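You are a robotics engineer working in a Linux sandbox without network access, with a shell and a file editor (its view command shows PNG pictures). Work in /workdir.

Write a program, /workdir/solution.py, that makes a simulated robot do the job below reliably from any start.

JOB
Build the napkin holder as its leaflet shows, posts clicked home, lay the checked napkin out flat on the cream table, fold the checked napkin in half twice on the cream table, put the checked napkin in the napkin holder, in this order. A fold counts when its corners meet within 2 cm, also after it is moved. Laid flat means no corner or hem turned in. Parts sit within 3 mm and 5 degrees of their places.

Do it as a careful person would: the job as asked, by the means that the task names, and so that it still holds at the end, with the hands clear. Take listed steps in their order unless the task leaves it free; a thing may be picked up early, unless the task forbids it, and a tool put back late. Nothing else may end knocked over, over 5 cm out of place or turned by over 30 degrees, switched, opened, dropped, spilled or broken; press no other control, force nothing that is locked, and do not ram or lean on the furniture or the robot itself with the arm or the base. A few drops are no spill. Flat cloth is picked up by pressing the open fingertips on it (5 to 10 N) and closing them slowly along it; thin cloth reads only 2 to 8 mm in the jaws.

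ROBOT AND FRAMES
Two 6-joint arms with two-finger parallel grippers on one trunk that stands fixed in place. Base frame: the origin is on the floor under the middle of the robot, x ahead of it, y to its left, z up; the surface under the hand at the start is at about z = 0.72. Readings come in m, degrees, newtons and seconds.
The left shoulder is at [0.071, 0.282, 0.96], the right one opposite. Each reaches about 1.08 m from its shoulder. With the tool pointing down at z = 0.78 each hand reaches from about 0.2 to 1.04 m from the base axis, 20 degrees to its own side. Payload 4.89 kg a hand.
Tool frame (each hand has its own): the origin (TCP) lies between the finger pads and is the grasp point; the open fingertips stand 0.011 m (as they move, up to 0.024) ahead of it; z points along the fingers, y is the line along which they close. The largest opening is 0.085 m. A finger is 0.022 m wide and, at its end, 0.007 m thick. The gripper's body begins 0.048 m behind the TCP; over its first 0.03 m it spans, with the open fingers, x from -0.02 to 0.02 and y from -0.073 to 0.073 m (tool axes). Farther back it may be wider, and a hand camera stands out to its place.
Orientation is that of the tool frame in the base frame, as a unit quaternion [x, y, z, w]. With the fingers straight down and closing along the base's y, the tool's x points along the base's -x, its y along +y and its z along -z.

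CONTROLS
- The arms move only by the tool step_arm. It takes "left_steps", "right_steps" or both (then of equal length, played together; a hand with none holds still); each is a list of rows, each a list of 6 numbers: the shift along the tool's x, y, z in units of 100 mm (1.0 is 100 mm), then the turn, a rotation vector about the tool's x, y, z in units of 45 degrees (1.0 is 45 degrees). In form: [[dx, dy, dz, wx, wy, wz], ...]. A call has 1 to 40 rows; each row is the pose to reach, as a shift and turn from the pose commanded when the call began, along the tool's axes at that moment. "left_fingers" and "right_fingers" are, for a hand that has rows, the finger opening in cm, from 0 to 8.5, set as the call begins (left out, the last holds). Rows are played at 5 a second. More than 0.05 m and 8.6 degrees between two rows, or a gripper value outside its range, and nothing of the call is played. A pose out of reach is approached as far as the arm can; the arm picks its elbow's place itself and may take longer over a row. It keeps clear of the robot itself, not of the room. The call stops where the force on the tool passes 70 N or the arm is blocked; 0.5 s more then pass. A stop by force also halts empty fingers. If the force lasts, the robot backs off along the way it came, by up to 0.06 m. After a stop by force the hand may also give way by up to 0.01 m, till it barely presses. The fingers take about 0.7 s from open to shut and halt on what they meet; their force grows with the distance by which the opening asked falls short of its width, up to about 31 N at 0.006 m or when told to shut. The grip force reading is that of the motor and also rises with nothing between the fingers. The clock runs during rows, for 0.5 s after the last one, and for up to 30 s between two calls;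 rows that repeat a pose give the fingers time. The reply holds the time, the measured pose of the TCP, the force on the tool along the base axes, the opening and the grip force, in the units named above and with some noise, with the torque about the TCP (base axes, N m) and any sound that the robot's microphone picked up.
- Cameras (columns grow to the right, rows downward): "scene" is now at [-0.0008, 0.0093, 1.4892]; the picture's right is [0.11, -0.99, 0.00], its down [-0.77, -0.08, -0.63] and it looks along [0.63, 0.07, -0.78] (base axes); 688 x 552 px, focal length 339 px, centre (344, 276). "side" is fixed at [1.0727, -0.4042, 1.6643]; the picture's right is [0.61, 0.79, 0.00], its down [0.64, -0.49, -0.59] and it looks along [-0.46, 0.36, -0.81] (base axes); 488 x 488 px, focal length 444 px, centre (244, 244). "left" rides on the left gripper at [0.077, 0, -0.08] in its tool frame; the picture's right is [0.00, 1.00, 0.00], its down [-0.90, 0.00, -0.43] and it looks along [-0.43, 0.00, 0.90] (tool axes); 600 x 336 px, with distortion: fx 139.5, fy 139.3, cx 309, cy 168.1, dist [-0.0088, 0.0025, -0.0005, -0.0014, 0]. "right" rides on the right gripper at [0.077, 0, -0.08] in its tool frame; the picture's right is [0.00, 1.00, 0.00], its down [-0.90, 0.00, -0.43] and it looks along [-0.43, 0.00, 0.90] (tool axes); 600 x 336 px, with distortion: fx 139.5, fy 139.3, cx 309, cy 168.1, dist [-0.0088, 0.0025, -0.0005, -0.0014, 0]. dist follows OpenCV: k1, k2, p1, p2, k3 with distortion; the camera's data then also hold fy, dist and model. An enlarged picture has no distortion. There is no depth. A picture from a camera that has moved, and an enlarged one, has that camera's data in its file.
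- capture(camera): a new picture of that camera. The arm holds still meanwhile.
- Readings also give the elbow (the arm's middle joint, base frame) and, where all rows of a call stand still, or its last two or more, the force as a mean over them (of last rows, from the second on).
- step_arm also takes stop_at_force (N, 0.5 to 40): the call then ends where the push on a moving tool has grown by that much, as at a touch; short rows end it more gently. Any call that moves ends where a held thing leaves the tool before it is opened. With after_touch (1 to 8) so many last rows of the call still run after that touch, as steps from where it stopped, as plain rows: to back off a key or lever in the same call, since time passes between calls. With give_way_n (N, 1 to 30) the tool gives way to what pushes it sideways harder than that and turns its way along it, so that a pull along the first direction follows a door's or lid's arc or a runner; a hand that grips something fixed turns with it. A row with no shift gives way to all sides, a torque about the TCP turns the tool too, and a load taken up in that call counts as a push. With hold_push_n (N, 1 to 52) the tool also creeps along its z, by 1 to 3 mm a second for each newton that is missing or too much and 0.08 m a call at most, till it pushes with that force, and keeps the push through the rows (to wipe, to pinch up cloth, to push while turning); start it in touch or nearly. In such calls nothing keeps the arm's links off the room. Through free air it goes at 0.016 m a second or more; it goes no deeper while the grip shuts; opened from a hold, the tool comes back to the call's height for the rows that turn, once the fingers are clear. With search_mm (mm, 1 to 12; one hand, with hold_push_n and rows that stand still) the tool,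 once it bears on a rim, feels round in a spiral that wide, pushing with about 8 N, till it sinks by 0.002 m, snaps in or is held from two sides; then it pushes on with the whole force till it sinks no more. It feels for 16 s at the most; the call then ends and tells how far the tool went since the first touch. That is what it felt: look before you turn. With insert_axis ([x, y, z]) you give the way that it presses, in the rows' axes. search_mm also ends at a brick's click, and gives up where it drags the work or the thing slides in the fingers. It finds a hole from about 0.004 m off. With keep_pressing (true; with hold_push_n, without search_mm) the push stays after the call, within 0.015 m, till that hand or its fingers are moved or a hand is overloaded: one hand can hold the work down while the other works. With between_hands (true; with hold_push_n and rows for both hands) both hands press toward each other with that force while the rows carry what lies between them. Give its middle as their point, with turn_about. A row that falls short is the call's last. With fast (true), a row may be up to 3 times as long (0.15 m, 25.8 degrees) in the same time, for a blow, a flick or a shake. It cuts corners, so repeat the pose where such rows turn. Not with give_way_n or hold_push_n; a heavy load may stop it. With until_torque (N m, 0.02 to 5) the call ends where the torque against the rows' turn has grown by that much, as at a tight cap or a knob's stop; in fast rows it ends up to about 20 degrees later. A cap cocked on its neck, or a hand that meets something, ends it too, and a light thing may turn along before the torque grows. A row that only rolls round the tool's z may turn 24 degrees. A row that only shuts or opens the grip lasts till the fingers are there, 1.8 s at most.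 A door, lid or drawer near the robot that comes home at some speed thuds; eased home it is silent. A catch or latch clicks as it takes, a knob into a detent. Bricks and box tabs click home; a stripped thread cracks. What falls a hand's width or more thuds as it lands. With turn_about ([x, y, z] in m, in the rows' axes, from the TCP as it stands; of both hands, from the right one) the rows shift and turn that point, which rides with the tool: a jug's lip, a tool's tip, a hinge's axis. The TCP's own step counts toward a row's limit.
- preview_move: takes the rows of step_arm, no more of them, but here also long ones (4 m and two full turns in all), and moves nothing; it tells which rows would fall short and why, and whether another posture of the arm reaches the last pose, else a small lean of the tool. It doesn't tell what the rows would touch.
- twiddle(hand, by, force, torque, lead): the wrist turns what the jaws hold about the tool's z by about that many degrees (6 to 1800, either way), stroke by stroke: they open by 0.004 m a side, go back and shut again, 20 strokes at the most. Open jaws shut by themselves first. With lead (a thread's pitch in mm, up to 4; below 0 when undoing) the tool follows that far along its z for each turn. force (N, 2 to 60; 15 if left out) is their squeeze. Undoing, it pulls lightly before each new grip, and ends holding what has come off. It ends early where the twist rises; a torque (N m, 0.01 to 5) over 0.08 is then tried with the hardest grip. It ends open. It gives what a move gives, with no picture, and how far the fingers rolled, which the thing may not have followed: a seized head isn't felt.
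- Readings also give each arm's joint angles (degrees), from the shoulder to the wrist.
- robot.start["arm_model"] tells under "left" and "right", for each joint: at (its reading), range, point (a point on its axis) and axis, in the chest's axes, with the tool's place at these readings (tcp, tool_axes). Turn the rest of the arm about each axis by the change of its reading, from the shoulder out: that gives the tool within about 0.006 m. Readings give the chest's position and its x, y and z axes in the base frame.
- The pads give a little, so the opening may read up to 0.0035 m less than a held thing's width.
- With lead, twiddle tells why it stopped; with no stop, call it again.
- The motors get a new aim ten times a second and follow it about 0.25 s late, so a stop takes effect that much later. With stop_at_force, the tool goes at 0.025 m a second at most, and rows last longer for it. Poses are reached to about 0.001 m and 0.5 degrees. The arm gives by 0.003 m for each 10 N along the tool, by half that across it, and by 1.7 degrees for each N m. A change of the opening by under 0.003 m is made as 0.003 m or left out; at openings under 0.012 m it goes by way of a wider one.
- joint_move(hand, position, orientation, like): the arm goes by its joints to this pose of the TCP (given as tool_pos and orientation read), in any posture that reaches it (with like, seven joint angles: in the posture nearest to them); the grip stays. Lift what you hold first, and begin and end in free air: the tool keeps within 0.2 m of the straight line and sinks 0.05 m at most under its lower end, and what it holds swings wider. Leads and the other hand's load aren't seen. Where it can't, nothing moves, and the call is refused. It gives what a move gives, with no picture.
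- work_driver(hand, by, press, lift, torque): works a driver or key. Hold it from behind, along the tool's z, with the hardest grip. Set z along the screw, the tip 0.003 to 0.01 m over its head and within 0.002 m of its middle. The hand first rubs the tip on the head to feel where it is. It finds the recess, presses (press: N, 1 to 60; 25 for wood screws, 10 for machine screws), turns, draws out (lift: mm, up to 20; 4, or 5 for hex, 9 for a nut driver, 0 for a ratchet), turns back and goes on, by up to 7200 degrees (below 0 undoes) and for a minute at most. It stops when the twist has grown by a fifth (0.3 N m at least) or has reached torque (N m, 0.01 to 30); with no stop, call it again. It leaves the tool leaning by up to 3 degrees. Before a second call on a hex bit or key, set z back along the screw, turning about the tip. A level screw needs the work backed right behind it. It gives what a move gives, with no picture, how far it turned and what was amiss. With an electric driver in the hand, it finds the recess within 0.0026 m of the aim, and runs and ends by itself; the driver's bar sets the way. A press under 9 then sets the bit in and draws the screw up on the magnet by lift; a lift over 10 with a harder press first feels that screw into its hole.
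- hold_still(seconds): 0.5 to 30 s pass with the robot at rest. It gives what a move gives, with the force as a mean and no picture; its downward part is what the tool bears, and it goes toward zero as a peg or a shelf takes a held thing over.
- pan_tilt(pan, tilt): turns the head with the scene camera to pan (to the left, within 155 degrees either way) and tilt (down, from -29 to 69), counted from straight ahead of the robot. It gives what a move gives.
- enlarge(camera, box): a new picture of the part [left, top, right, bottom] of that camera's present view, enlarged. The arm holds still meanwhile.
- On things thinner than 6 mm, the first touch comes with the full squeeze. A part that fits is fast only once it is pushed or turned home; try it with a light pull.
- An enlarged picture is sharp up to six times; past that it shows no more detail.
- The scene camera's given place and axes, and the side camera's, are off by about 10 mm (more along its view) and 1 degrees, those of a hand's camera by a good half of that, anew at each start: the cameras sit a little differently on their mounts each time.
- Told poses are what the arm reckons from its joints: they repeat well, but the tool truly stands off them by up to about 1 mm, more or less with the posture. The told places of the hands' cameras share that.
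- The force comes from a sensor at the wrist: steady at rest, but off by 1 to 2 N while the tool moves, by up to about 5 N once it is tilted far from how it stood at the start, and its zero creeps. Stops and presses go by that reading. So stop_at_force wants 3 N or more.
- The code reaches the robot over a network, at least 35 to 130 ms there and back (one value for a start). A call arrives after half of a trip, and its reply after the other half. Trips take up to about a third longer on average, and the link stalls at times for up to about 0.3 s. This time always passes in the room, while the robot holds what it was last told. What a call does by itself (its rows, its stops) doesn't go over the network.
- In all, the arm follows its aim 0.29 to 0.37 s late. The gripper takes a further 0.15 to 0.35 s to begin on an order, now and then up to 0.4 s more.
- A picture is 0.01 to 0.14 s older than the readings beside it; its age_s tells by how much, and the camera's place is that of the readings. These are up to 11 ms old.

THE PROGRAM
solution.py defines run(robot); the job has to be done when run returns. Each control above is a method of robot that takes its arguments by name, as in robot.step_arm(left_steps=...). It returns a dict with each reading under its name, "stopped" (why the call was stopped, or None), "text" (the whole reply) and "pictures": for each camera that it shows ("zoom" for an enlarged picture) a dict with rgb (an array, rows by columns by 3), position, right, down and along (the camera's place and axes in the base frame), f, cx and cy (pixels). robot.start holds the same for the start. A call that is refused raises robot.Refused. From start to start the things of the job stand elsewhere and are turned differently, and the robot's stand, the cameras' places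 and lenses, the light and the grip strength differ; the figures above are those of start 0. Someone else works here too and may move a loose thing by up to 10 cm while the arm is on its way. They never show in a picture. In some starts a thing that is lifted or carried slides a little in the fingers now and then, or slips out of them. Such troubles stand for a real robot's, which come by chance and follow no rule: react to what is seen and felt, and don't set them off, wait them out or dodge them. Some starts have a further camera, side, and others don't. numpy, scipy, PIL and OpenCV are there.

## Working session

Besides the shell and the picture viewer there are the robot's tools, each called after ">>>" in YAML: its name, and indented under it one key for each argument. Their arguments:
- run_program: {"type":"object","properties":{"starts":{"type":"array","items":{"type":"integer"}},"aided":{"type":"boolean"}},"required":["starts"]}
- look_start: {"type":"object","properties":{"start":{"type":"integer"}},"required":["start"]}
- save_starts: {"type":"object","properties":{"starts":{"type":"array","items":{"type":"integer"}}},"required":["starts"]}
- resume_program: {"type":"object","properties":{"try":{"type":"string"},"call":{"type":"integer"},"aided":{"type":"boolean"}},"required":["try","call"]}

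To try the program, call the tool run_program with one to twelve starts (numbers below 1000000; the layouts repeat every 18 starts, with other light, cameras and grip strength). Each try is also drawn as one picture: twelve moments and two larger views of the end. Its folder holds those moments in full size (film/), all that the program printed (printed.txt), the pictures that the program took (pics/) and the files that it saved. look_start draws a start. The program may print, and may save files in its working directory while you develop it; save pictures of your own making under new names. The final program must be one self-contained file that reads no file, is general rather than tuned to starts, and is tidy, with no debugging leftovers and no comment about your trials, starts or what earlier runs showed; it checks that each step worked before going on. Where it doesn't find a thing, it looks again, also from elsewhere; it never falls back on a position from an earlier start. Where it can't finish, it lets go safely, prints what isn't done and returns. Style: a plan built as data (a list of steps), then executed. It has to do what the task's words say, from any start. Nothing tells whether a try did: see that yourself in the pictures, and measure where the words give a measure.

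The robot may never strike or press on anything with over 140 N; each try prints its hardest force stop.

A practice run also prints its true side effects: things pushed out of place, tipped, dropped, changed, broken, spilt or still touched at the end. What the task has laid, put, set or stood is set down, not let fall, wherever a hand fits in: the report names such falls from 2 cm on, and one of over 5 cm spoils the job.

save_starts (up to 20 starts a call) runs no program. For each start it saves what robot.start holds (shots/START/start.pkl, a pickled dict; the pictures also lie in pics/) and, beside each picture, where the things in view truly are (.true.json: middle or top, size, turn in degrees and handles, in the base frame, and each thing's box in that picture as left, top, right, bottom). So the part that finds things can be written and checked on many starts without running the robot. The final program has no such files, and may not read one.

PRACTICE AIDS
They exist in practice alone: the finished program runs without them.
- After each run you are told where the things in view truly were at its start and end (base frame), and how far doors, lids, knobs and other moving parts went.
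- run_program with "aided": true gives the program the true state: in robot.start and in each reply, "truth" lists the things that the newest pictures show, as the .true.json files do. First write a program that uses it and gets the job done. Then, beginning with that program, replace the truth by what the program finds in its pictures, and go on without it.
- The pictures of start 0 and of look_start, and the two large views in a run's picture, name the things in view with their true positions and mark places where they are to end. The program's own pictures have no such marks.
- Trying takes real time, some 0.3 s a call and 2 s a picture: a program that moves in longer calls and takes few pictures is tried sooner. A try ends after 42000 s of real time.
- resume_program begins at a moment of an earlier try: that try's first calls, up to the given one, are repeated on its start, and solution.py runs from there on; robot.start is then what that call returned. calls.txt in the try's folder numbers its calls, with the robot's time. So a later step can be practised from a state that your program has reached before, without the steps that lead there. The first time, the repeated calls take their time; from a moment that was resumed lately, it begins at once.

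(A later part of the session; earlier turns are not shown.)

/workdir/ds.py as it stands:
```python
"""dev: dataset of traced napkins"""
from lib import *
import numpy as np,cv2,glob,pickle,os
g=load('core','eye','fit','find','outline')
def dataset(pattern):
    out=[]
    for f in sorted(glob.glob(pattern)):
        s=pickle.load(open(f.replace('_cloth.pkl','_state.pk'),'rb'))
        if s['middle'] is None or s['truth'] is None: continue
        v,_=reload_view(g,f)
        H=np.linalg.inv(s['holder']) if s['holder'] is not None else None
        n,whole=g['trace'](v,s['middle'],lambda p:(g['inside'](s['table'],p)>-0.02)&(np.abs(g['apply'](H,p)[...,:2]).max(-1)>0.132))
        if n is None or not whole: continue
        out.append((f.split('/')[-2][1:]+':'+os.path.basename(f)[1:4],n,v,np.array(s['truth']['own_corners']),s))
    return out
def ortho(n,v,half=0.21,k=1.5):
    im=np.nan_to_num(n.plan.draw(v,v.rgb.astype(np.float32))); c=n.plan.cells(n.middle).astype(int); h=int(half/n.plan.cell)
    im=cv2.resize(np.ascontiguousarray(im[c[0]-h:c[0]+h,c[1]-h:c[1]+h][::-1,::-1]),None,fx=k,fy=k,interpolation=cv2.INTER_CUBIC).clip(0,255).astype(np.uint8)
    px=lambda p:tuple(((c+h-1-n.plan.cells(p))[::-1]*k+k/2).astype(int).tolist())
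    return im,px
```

```bash
cd /workdir && cat src/fold.py src/e28.py
```

```text
# ---------------------------------------------------------------- folding the napkin

FOLD_BITE, GAPE, SLIT = 0.06, 0.08, 0.007
LANDING = ((-0.17, 0.19, 0), (-0.16, 0.15, 0), (-0.065, 0.112, 0), (0.02, 0.028, 20), (0.05, 0.008, 35))


def fold_line(bench, napkin):
    """Poses for the two hands near the ends of the napkin's middle line, or None."""
    around = napkin.corners - napkin.corners.mean(0)
    first = int(np.argmax(around @ (LEFT - AHEAD)))
    step = int(np.sign(np.cross(around[1], around[0])[2]))
    near_left, far_left, far_right, near_right = (napkin.corners[(first + step * k) % 4] for k in range(4))
    hems = unit(far_left - near_left), unit(far_right - near_right)
    # The half that lands underneath loses a little in the bend, so it gets a little more.
    ends = (near_left + far_left) / 2 + hems[0] * 0.006, (near_right + far_right) / 2 + hems[1] * 0.006
    inward = unit(ends[1] - ends[0]) * 0.03
    return both_contacts(bench, (ends[0] + inward, ends[1] - inward), hems, FOLD_BITE)[1]


def fold_once(bench):
    """Pinch up the middle line, so that the halves hang together, and draw them onto the table towards the robot."""
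    napkin = see_napkin(bench)
    tools = fold_line(bench, napkin) if napkin.flat else None
    if tools is None:
        bench.folds = -1
        raise Trouble("the napkin no longer lies flat within reach")
    dbg_plan('fold', tools)
    hover(bench, tools, FOLD_BITE)
    check_unmoved(bench, "left", napkin)
    bench.folds = -1
    pinch(bench, tools, {hand: np.zeros(3) for hand in HANDS})
    start, half, bearing = held_line(bench, HANDS)
    axes = {hand: facing(-90 * side) for hand, side in SIDES.items()}
    carry(bench, [abreast(bench, start + UP * 0.19, half, bearing, {hand: turn(UP, bearing - 90) @ axes[hand] for hand in HANDS})], 0.12)
    half = draw_taut(bench, bearing, 0.012)
    carry(bench, [abreast(bench, bench.strip - AHEAD * s + UP * z, half, 90, {hand: leaning(-AHEAD, lean) @ axes[hand] for hand in HANDS})
                  for s, z, lean in LANDING], 0.1)
    release(bench, HANDS, 0.02, vec(-0.035, 0, 0.02), vec(-0.05, 0, 0.1))
    bench.napkin, bench.trail = bench.strip, AHEAD
    bench.seen = see_napkin(bench)
    if not bench.seen.measures(SIDE, SIDE / 2):
        raise Trouble("the halves do not meet")
    bench.folds = 1


def page_turn(jaw, height, corner, target, way, lean):
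    """Poses that turn the held corner over onto the target, like a book's page, and end at that lean."""
    def mirrored(v):
        return v - 2 * way * (v @ way)

    start = jaw_pose(jaw, 0, height)
    end = jaw_pose(Jaw(target + mirrored(jaw.tip - corner), mirrored(jaw.into), -jaw.side, lean), 0, 0.009)
    (swing, yaw), (last_swing, _) = (swing_and_yaw(tool[:3, :3]) for tool in (start, end))
    turned = -2 * wrap(heading(jaw.into) - heading(way))
    first, last = (apply(tool, UP * TIP) for tool in (start, end))
    stops = []
    for share in np.arange(3, 21) / 20:
        axes = rotation(swing + share * (last_swing - swing)) @ facing(yaw + share * turned)
        tip = first + (last - first) * (1 - np.cos(np.pi * share)) / 2 + UP * (0.112 - height / 2) * np.sin(np.pi * share)
        stops.append(pose(tip - axes[:, 2] * TIP, axes))
    return stops


class Turnover:
    """The poses that turn one end of the halved napkin onto the other. The `lifter` pinches that end's folded corner
    up; the `slider` gets a finger under the raised hems and slides along them to the open corner. The corners are,
    in turn: the folded one that moves, the one where it lands, the open one beside that and the open one that moves."""

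    def __init__(self, bench, corners, lean):
        folded, far_folded, far_open, loose = corners
        way, along, across = unit(far_folded + far_open - folded - loose), unit(far_folded - folded), unit(loose - folded)
        sense = int(np.sign(np.cross(way, across)[2]))
        self.lifter, self.slider = HANDS[::-sense]
        self.way, self.end = way, (3 * (far_folded + far_open) + folded + loose) / 8

        edge = folded + along * 0.021
        pinches = [touching(edge + across * 0.005, facing(heading(across) + 90 * sense, tilt), 0.044) for tilt in (0, 10, 20, 30)]
        self.drag = across * 0.021
        self.pinch = next((tool for tool in pinches if bench.rig.arms[self.lifter].margin(shifted(tool, self.drag + UP * 0.1)) > 12), pinches[-1])
        # Raising the corner takes up cloth, so the hand gives way inward and the rest lies still.
        slack = along * 0.011 + across * 0.004
        held = Jaw(edge + across * 0.024 + slack, turn(UP, 2 * sense) @ across, sense, 56)
        self.lifted = jaw_pose(held, 0, 0.04)

        into = turn(UP, -9 * sense) @ along
        outside, under, aside = (Jaw(folded + slack + across * a + along * b, into, sense, 57)
                                 for a, b in ((0.04, -0.04), (0.04, 0.025), (0.06, 0.025)))
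        self.entry = [jaw_pose(jaw, GAPE) for jaw in (outside, under, aside)]
        self.narrowing = [(opening, jaw_pose(aside._replace(lean=54), opening, height)) for opening, height in ((0.042, 0.005), (SLIT, 0.011))]
        loose = loose + across * 0.008 + along * 0.003
        grip = Jaw(loose - across * 0.019 + along * 0.029, into, sense, 54)
        self.corner = jaw_pose(grip, SLIT, 0.011)
        self.turn = [{self.lifter: first, self.slider: second} for first, second in
                     zip(page_turn(held, 0.04, folded + slack, far_folded, way, 48), page_turn(grip, 0.013, loose, far_open, way, lean))]

        self.opened = {hand: shifted(tool, tool[:3, 1] * np.sign(tool[2, 1]) * 0.008) for hand, tool in self.turn[-1].items()}
        self.drawn = {hand: shifted(tool, -tool[:3, 2] * 0.02 - unit(at_height(tool[:3, 2], 0)) * 0.02) for hand, tool in self.opened.items()}
        upright = facing(bench.rig.arms[self.slider].yaw(self.drawn[self.slider]))
        self.leaving = [reaching(bench, self.slider, far_open - way * s + UP * z, upright) for s, z in ((0, 0.1), (0.3, 0.22))]

    def moments(self):
        lifter, slider = self.lifter, self.slider
        yield {hand: (tool, 0.02) for hand, tool in self.drawn.items()}
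        yield {lifter: (shifted(self.pinch, self.drag + UP * 0.1), 0.044)}
        for tool in [shifted(self.entry[0], UP * 0.08)] + self.entry[:2]:
            yield {lifter: (self.lifted, 0.01), slider: (tool, GAPE)}
        yield {lifter: (self.lifted, 0.01), slider: (self.corner, SLIT)}
        for stop in self.turn[1::4]:
            yield {hand: (tool, 0.01) for hand, tool in stop.items()}
        yield {lifter: (self.drawn[lifter], 0.02), slider: (self.leaving[0], 0.02)}


def best_turnover(bench, corners, blocks):
    """The turn with the best ease and lean, as (merit, turnover); the merit is 0 if the hands can't do it."""
    options = [Turnover(bench, corners, lean) for lean in (42, 32, 22)]
    merits = [ease(bench, option.moments(), blocks) * worth for option, worth in zip(options, (1, 0.85, 0.6))]
    return max(merits), options[int(np.argmax(merits))]


def strip_corners(napkin, sense):
    """The corners of the halved napkin, as Turnover takes them; sense 1 turns its left end, -1 its right end."""
    middle, long, short = napkin.box()
    way, across = -long * np.sign(long[1]) * sense / 2, short * np.sign(short[0]) / 2
    corners = []
    for a, b in ((-1, -1), (1, -1), (1, 1), (-1, 1)):
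        point = middle + way * a * 0.82 + across * b * 0.65
        corners.append(at_height(napkin.edge(point, way * a) + napkin.edge(point, across * b) - point, TABLE))
    return corners


def fold_again(bench):
    """Take one end of the halved napkin by both its corners and turn it over onto the other end."""
    rig, napkin, bench.seen = bench.rig, bench.seen or see_napkin(bench), None
    merit, plan = max((best_turnover(bench, strip_corners(napkin, sense), bench.blocks()[1:]) for sense in (1, -1)),
                      key=lambda option: option[0])
    note('turnover', round(merit, 2), plan.slider, np.array(strip_corners(napkin, 1))[:, :2].round(4).tolist())
    if not merit or not napkin.measures(SIDE, SIDE / 2):
        bench.folds = -1
        raise Trouble("the napkin no longer lies folded within reach")
    lifter, slider = plan.lifter, plan.slider
    hover(bench, {lifter: plan.pinch}, 0.044)
    check_unmoved(bench, lifter, napkin)
    pinch(bench, {lifter: plan.pinch}, {lifter: plan.drag})
    carry(bench, [{lifter: plan.lifted}], 0.05)
    bench.travel(slider, shifted(plan.entry[0], UP * 0.08 - plan.way * 0.03), fingers=GAPE)
    glide(bench, [{slider: shifted(plan.entry[0], UP * 0.01)}], 0.1)
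    glide(bench, [{slider: tool} for tool in plan.entry], 0.04, stop_at_force=12)
    dbg_hands(bench, 'under', [slider])
    for opening, tool in plan.narrowing:
        glide(bench, [{slider: rig.tool(slider)}, {slider: tool}], 0.05, fingers=opening)
    dbg_hands(bench, 'narrow', [slider])
    glide(bench, [{slider: plan.corner}], 0.04)
    rig.stay(slider, 3, fingers=0)
    dbg_hands(bench, 'shut', [slider])
    if not holding(bench, slider):
        carry(bench, [{lifter: shifted(plan.lifted, -UP * 0.02)}], 0.05)
        raise Trouble("the fingers did not catch the hems")
    bench.folds = -1
    carry(bench, plan.turn, 0.12)
    dbg_hands(bench, 'down', [slider])
    rig.follow({hand: [tool] for hand, tool in plan.opened.items()}, speed=0.02, rest=2, fingers=0.018)
    glide(bench, [plan.drawn], 0.05)
    glide(bench, [{slider: tool} for tool in plan.leaving], 0.2)
    bench.park(slider)
    bench.napkin, bench.trail = plan.end, plan.way
    bench.seen = see_napkin(bench)
    if not bench.seen.measures(SIDE / 2, SIDE / 2):
        raise Trouble("the quarters do not meet")
    bench.folds = 2


# ---------------------------------------------------------------- putting it away

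SCOOP = 0.04
OVER_WALL = ((-0.165, 0.22, 15), (-0.16, 0.185, 15), (-0.12, 0.13, 25), (-0.06, 0.078, 35), (-0.02, 0.045, 32),
             (0.03, 0.027, 24), (0.062, 0.02, 12))


def scoop_poses(napkin, trail, side):
    """The poses before and under the napkin's last fold, which lies opposite to the way `trail`."""
    middle, *sides = napkin.box()
    into = max(sides, key=lambda side: abs(side @ trail))
    into = unit(into) * np.sign(into @ trail)
    edge = napkin.edge(middle + AHEAD * 0.012, -into)
    return [jaw_pose(Jaw(edge + into * depth, into, side, 52), SCOOP, 0.0015) for depth in (-0.03, 0.014)]


def lay_in_poses(bench, hand, holder, way, side):
    """The poses that draw the hanging napkin that way over the holder's side and into it."""
    middle = at_height(holder[:3, 3], TABLE)
    return [reaching(bench, hand, middle + way * s + UP * z, leaning(way, lean) @ facing(heading(way) + 90 * side))
            for s, z, lean in OVER_WALL]


def best_stowing(bench, napkin):
    """The best way to put the napkin in, as (merit, hand, scoop's side, way, side when laying, holder's shift)."""
    options, fixed = [], bench.blocks()[1:]
    nearer = LEFT * (napkin.rim[:, 1].min() - bench.holder[1, 3] - SLAB.half[0] - 0.035)
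    for hand, side in itertools.product(HANDS, (1, -1)):
        arm, scoop = bench.rig.arms[hand], scoop_poses(napkin, bench.trail, side)
        first = ease(bench, [{hand: (tool, SCOOP)} for tool in scoop + [shifted(scoop[0], UP * 0.12)]], fixed)
        for shift, k, last_side in itertools.product((0 * nearer, nearer), range(4), (1, -1)) if first else ():
            way = direction(heading(bench.holder[:3, 0]) + 90 * k)
            tools = lay_in_poses(bench, hand, shifted(bench.holder, shift), way, last_side)
            askew = max(abs(tool[2, 0]) for tool in tools[1:])
            twist = abs(arm.yaw(tools[0]) - arm.yaw(scoop[1]))
            merit = min(first, ease(bench, [{hand: (tool, 0.005)} for tool in tools], bench.fixtures()[1:]))
            options.append((merit / (1 + 5 * askew + twist / 200 + 0.3 * shift.any()), hand, side, way, last_side, shift))
    return max(options, key=lambda option: option[0], default=(0,) + (None,) * 5)


def see_into_holder(bench):
    """The outline of the napkin in the holder, or None."""
    view = look_down(bench, bench.holder[:3, 3], 0.36, 0.17)
    napkin, _ = trace(view, bench.holder[:3, 3], lambda points: on_holder(bench, points, 0.08), PLATE_TOP + 0.008)
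    dbg_cloth(bench, view, napkin, True)
    return napkin


def put_away(bench):
    """Take the napkin by its last fold, with one finger underneath so that all layers are held, and lay it in."""
    rig, napkin, bench.seen = bench.rig, bench.seen or see_napkin(bench), None
    check_holder(bench)
    merit, hand, side, way, last_side, shift = best_stowing(bench, napkin)
    note('stowing', round(merit, 2), hand, side, way, last_side, shift)
    if not merit or not napkin.measures(SIDE / 2, SIDE / 2):
        bench.folds = -1
        raise Trouble("the napkin no longer lies folded within reach")
    if shift.any():
        pull_holder(bench, RIGHT_SLAT, shift)
        way = direction(heading(way) + wrap(heading(bench.holder[:3, 0]) - heading(way), 90))
    before, under = scoop_poses(napkin, bench.trail, side)
    hover(bench, {hand: before}, SCOOP)
    check_unmoved(bench, hand, napkin)
    glide(bench, [{hand: shifted(before, UP * 0.01)}], 0.1)
    glide(bench, [{hand: before}, {hand: under}], 0.03)
    rig.stay(hand, 4, fingers=0)
    dbg_hands(bench, 'scooped', [hand])
    if not holding(bench, hand):
        raise Trouble("the fingers did not catch the fold")
    bench.folds = -1
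    start, out = held_line(bench, [hand])[0], -unit(at_height(under[:3, 2], 0))
    axes = facing(rig.arms[hand].yaw(under))
    carry(bench, [{hand: reaching(bench, hand, start + out * s + UP * z, leaning(out, lean) @ axes)}
                  for s, z, lean in ((-0.005, 0.06, 42), (-0.05, 0.14, 25), (-0.07, 0.23, 15))], 0.1)
    dbg_hands(bench, 'hang', [hand])
    carry(bench, [{hand: tool} for tool in lay_in_poses(bench, hand, bench.holder, way, last_side)], 0.1)
    dbg_hands(bench, 'in', [hand])
    release(bench, [hand], 0.02, way * 0.012 + UP * 0.04, way * 0.012 + UP * 0.12)
    bench.napkin = at_height(bench.holder[:3, 3], TABLE)
    napkin = see_into_holder(bench)
    if napkin is None or not on_holder(bench, napkin.rim, -0.015).all():
        raise Trouble("the napkin does not lie in the holder")
    bench.folds = 2
RUN = int(os.path.basename(os.getcwd())[:3]) if START >= 0 else 54
def state(bench, tag, hands=(), box=(235, 120, 385, 260)):
    rig = bench.rig
    for h in hands or ['left']:
        pic = rig.call('enlarge', camera=h, box=list(box))['pictures']['zoom']
        if hands: cv2.imwrite(f's{rig.n:03d}{h[0]}_{tag}.jpg', pic['rgb'][:, 100:-100, ::-1])
        t = truth(rig, 'checked napkin')
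    if t:
        c = np.array(t[0]['own_corners'])
        note(tag, ((c - (0, 0, TABLE)) * 1000).round().astype(int).tolist(), 'd', [round(1000 * norm(c[i] - c[j])) for i, j in ((0, 1), (1, 2), (2, 3), (3, 0), (0, 2), (1, 3))], 'o', [rig.opening(h) for h in HANDS])
def swung(tools, middle, way, path):
    tips = [apply(tools[h], UP * TIP) for h in HANDS]
    turned = turn(UP, wrap(heading(way) + 90 - heading(tips[0] - tips[1]), 180))
    return [{h: pose(middle + way * s + UP * z, leaning(way, lean) @ turned) @ shifted(tools[h], -(tips[0] + tips[1]) / 2) for h in HANDS} for s, z, lean in path]
def here(bench): return {h: bench.rig.tool(h) for h in HANDS}
def strip_corners(napkin):
    middle, long, short = napkin.box(); long, short = long * np.sign(long[0]) / 2, short * np.sign(short[1]) / 2
    def corner(a, b):
        p = middle + long * a * 0.82 + short * b * 0.65
        return at_height(napkin.edge(p, long * a) + napkin.edge(p, short * b) - p, TABLE)
    return [corner(-1, 1), corner(1, 1), corner(1, -1), corner(-1, -1)]
def line_tools(bench, napkin, bite, inset=0.012):
    a, b, c, d = strip_corners(napkin); mid = (a + b + c + d) / 4
    ends = [at_height(napkin.edge(mid, e - mid), TABLE) for e in ((a + b) / 2, (c + d) / 2)]; inward = unit(ends[1] - ends[0]) * inset
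    return both_contacts(bench, (ends[0] + inward, ends[1] - inward), [unit(b - a), unit(c - d)], bite)[1]
def gather(bench, tools, push, to=0.008):
    rig = bench.rig
    rig.follow({h: [shifted(t, UP * 0.025)] for h, t in tools.items()}, speed=0.12)
    rig.follow({h: [shifted(t, UP * 0.003)] for h, t in tools.items()}, speed=0.025, stop_at_force=6)
    rig.stay(HANDS, 5, hold_push_n=push)
    note('load', [(rig.state[h + '_ft_force'], rig.state[h + '_wrist_torque']) for h in HANDS])
    state(bench, 'on', HANDS)
    rig.stay(HANDS, 5, fingers=to, hold_push_n=push)
def run(robot):
    bench = revive(robot, '032_start28', 74); rig = bench.rig
    bite, push, twice = [(0.06, 6, False), (0.06, 14, False), (0.045, 10, False), (0.06, 10, True)][RUN % 4 - 2]
    note('variant', bite, push, twice)
    napkin = see_napkin(bench)
    c = napkin.corners - napkin.corners.mean(0)
    A, B, C, D = [napkin.corners[np.argmax(c @ vec(x, y, 0))] for x, y in ((-1, 1), (1, 1), (1, -1), (-1, -1))]
    ends = (B + C) / 2, (A + D) / 2; inward = unit(ends[1] - ends[0]) * 0.03
    tools = {h: touching(at_height(p - AHEAD * 0.01, TABLE), facing(heading(-inward), 27), 0.06) for h, p in zip(HANDS, (ends[0] + inward, ends[1] - inward))}
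    dbg_plan('fold', tools); hover(bench, tools, 0.06)
    pinch(bench, tools, {h: np.zeros(3) for h in HANDS})
    glide(bench, [{h: shifted(rig.tool(h), UP * 0.18) for h in HANDS}], 0.12)
    draw_taut(bench, held_line(bench, HANDS)[2], 0.008); state(bench, 'hang1')
    bench.napkin = vec(0.785, 0.10, TABLE)
    carry(bench, swung(here(bench), bench.napkin + UP * 0.004, LEFT, LANDING), 0.1)
    release(bench, HANDS, 0.02, vec(0, 0.035, 0.02), vec(0, 0.05, 0.12))
    bench.park('right')
    napkin = see_napkin(bench)
    tools = line_tools(bench, napkin, bite); dbg_plan('fold', tools); hover(bench, tools, bite)
    if twice:
        gather(bench, tools, push, 0.03); state(bench, 'half', HANDS)
        glide(bench, [{h: shifted(rig.tool(h), UP * 0.008) for h in HANDS}], 0.05)
        release(bench, HANDS, 0.05, UP * 0.1)
        napkin = see_napkin(bench)
        tools = line_tools(bench, napkin, bite); dbg_plan('fold', tools); hover(bench, tools, bite)
    gather(bench, tools, push)
    rig.stay(HANDS, 3, fingers=0); state(bench, 'shut', HANDS)
    glide(bench, [{h: shifted(rig.tool(h), UP * 0.18) for h in HANDS}], 0.1)
    state(bench, 'hang2', HANDS); note('tips', [fingertips(bench, h) - (0, 0, TABLE) for h in HANDS])
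    bench.napkin = vec(0.735, 0.07, TABLE); held = here(bench)
    stops = swung(held, bench.napkin, -AHEAD, [(s, z, max(l, 22)) for s, z, l in LANDING])
    carry(bench, stops[:3], 0.1); state(bench, 'touched')
    carry(bench, stops[3:], 0.1); state(bench, 'landed', ['left'])
    release(bench, HANDS, 0.025, vec(-0.035, 0, 0.02), vec(-0.05, 0, 0.12))
    napkin = see_napkin(bench)
    middle, *sides = napkin.box(); into = max(sides, key=lambda s: abs(s[0])); into = unit(into) * np.sign(into[0]); across = np.cross(UP, into)
    def jaws(depth):
        return {h: jaw_pose(Jaw(napkin.edge(middle + across * side * 0.06, -into) + across * side * 0.003 + into * depth, turn(UP, -6 * side) @ into, -side, 52), 0.045, 0.0015) for h, side in SIDES.items()}
    hover(bench, jaws(-0.03), 0.045)
    glide(bench, [{h: shifted(t, UP * 0.01) for h, t in jaws(-0.03).items()}], 0.1)
    glide(bench, [jaws(-0.03), jaws(0.025)], 0.03); state(bench, 'under', HANDS)
    rig.stay(HANDS, 5, fingers=0); state(bench, 'scooped', HANDS)
    held, start = here(bench), held_line(bench, HANDS)[0]
    glide(bench, swung(held, start, -into, ((-0.005, 0.06, -10), (-0.05, 0.14, -27), (-0.07, 0.2, -37))), 0.1); state(bench, 'hang3', HANDS)
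    glide(bench, swung(held, bench.napkin, -AHEAD, [(s, z + 0.004, -28) for s, z, lean in LANDING]), 0.1); state(bench, 'landed3')
    release(bench, HANDS, 0.02, vec(-0.012, 0, 0.04), vec(-0.012, 0, 0.12))
    see_napkin(bench)
```

```bash
cd /workdir && cat mock.py && cat tmp/tr.py
```

```text
"""offline kinematic mock of the cloth stage, for all layouts"""
import sys,os,pickle,time,traceback
sys.path.insert(0,'/workdir'); import lib
os.chdir('/workdir/tmp/mock')
g=lib.load('core','eye','fit','find','outline','bench','build','cloth','dev','main'); globals().update(g)
BASES={0:(.67,.046),1:(.79,.045),2:(.84,.045),3:(.69,.045),4:(.59,-.355),5:(.74,-.005),6:(.64,-.105),7:(.44,-.105),8:(.69,-.055),9:(.49,.145),10:(.84,-.305),11:(.84,-.205),13:(.89,.045),14:(.59,-.455),15:(.84,-.055),16:(.54,-.005)}
class Robot:
    class Refused(Exception): pass
    def __init__(s,n):
        s.start=pickle.load(open(f'/workdir/shots/{n}/start.pkl','rb')); s.base=vec(*BASES[n],TABLE); s.holder=s.base.copy()
        s.T={h:pose(s.start[h+'_tool_pos'],Rotation.from_quat(s.start[h+'_orientation']).as_matrix()) for h in HANDS}; s.o={h:.085 for h in HANDS}; s.t=0
        s.mount={h:np.linalg.inv(s.T[h])@camera_frame(s.start['pictures'][h]) for h in HANDS}
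        s.cloth=(s.base+(0,.4,0),20,.17,.13,0); s.bad=[]; s.minapart=1
    def reply(s,**k):
        r=dict(t=s.t,text='',stopped=None,**k)
        for h in HANDS: r.update({h+'_tool_pos':s.T[h][:3,3].copy(),h+'_orientation':Rotation.from_matrix(s.T[h][:3,:3]).as_quat(),h+'_opening':s.o[h],h+'_ft_force':[0,0,0],h+'_gripper_force':0})
        return r
    def step_arm(s,**k):
        T0={h:s.T[h].copy() for h in HANDS}; n=max(len(k.get(h+'_steps',[])) for h in HANDS)
        for i in range(n):
            for h in HANDS:
                if h+'_steps' not in k: continue
                r=np.array(k[h+'_steps'][i]); T=T0[h]@pose(r[:3]/10,rotation(r[3:]*np.pi/4)); d,a=gap_between(s.T[h],T)
                if d>.05 or a>8.6: s.bad.append(('row',h,round(d,3),round(a,1)))
                s.T[h]=T; m=s.bench.rig.arms[h].margin(T)
                if m<2: s.bad.append((s.stage,h,T[:3,3].round(2).tolist(),round(m)))
                else:
                    b=hand_balls(round(s.o[h],3)).copy(); b[:,:3]=apply(T,b[:,:3]); rr=room_around(b,s.bench.blocks()[1:])
                    if rr<0.002: s.bad.append((s.stage,h,'room',T[:3,3].round(2).tolist(),round(rr,3)))
            if all(s.bench.rig.arms[h].solve(s.T[h]) is not None for h in HANDS):
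                a=apart(s.bench,s.T,[round(s.o[h],3) for h in HANDS])
                if a<0.005: s.bad.append((s.stage,'apart',round(a,3)))
            if k.get('stop_at_force')==3 and 'left_steps' in k and norm((s.T['left']-s.T['right'])[:3,3])>.235: break
        for h in HANDS:
            if h+'_fingers' in k: s.o[h]=max(k[h+'_fingers']/100,.002)
        s.t+=n/5+.6
        return s.reply()
    def enlarge(s,camera,box):
        C=s.T[camera]@s.mount[camera]; l,t,r,b=box; z=min(600/(r-l),332/(b-t)); f=139.5*z; cx=300-((l+r)/2-309)*z; cy=166-((t+b)/2-168)*z
        u,v=np.meshgrid(np.arange(600)+.5,np.arange(332)+.5); d=np.dstack([(u-cx)/f,(v-cy)/f,np.ones_like(u)])@C[:3,:3].T
        P=C[:3,3]+d*((TABLE-C[2,3])/np.minimum(d[...,2],-1e-3))[...,None]; Q=P-s.base
        im=np.zeros((332,600,3))+(90,60,30); im[(Q[...,0]>-.245)&(Q[...,0]<.435)&(Q[...,1]<.66)]=(220,200,170)
        im[(Q[...,0]>.15)&(Q[...,1]<.05)&(Q[...,1]>-.4)]=(200,200,205); im[(abs(Q[...,1]+.72)<.13)&(abs(Q[...,0])<.1)]=(200,60,50)
        im[np.abs(P-s.bench.holder[:3,3])[...,:2].max(-1)<.127]=(80,75,72)
        c,yaw,a,b,cut=s.cloth; L=(P-c)@turn(UP,yaw); m=(abs(L[...,0])<a/2)&(abs(L[...,1])<b/2)&(L[...,0]+L[...,1]<(a+b)/2-cut)
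        im[m]=(70,110,170); im[m&((abs(wrap(L[...,0],.082))<.003)|(abs(wrap(L[...,1],.082))<.003))]=(205,200,215)
        return s.reply(pictures={'zoom':dict(rgb=im.astype(np.uint8),position=C[:3,3],right=C[:3,0],down=C[:3,1],along=C[:3,2],f=f,cx=cx,cy=cy)})
def test(n):
    r=Robot(n); b=r.bench=Bench(r); B=r.base; open('log.txt','w')
    b.holder=pose(B+UP*.012); b.fitted={s:(POST if s[0]=='post' else SLAT) for s in SEATS}; b.back=B[0]+.147
    b.table=np.array([B+vec(x,y,0) for x,y in((-.245,-.9),(.32,-.9),(.32,.66),(-.245,.66))]); b.napkin=r.cloth[0]
    for e in b.eyes.values(): e.white=np.log(vec(232,212,182))-np.log(vec(232,212,182)).mean()
    g['check_holder']=lambda *a:None
    def pull(bench,seat,shift): bench.holder=shifted(bench.holder,shift)
    g['pull_holder']=pull
    def after(name,f):
        o=ORIG.setdefault(name,g[name])
        def w(*a):
            r.stage=name; x=o(*a); f(*a); r.stage='after '+name; return x
        g[name]=w
    def one(*a): r.cloth=(b.napkin,35,.26,.24,0)
    def two(*a): r.cloth=(b.spot,2,.326,.326,.05)
    def sw(*a): r.cloth=r.cloth[:4]+(0,)
    def fo(bench,nap,tools,mid,way): r.cloth=(mid,0,.164,.326 if len(tools)==2 else .164,0)
    def sc(*a): r.cloth=(at_height(b.holder[:3,3],TABLE),0,.16,.16,0)
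    for k,f in dict(spread_with_one_hand=one,spread_with_both_hands=two,sweep=sw,fold=fo,scoop=sc).items(): after(k,f)
    r.stage='start'; t=time.time()
    try:
        for h in HANDS: b.park(h)
        for step in PLAN[9:]: step.action(b)
        res='ok'
    except Trouble as e: res=f'{step.name}: {e}'
    seen={}
    for x in r.bad: seen.setdefault(x[:3] if x[2]=='room' else x[:2],x)
    print(n,BASES[n],res,'spot',None if b.spot is None else b.spot[:2].round(2),'holder y',round(b.holder[1,3],2),'t',round(r.t),'cpu',round(time.time()-t),len(r.bad),list(seen.values())[:5],flush=True)
ORIG={}
for n in map(int,sys.argv[1:]) if sys.argv[1:] else BASES: test(n)
"planner on recorded states"
import sys; sys.path.insert(0,'/workdir')
import ds,types,time,pickle,cv2
from ds import *
G=load('core','eye','fit','find','outline','bench','build','hands','room','flat'); ds.g.update(G); globals().update(G)
D=dataset(sys.argv[1]); a,b_,st=map(int,sys.argv[2:5]); ims=[];L=[]
for name,n,v,c,s in D[a:b_:st]:
    b=Bench(types.SimpleNamespace(start=pickle.load(open('shots/0/start.pkl','rb'))))
    b.table,b.holder,b.spot,b.trail=s['table'],s['holder'],s['spot'],s['trail']; b.back,b.back_end=s['back']; b.fitted={k:(POST if k[0]=='post' else SLAT) for k in SEATS}
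    im,px=ortho(n,v,k=1.3); t=time.time()
    for p in c: cv2.circle(im,px(p),3,(255,0,0),-1)
    for h in n.hems:
        for p in h[::3]: cv2.circle(im,px(p),1,(255,255,0),-1)
    for h in holds_on(b,n): cv2.line(im,px(h.point-h.across*.027),px(h.point+h.across*.027),(0,0,0) if h.merit<.55 else (255,128,0) if h.merit<1 else (0,255,255),1)
    try:
        p=best_round(b,n,False,False)
        for hand,h in p.grasp.holds.items(): cv2.line(im,px(h.point-h.across*.027),px(h.point+h.across*.027),(255,0,255) if hand=='left' else (0,255,0),3)
        txt=f"{p.cost:.1f} sp{p.spin:.0f} w{heading(p.way):.0f} t{p.tilt} r{p.run}"
    except Trouble: txt='none'
    cv2.putText(im,txt+f' {time.time()-t:.0f}s',(3,im.shape[0]-5),0,0.42,(0,0,0),1)
    ims.append(im);L.append(name[8:])
sheet(ims,7,'out',1,L)
```

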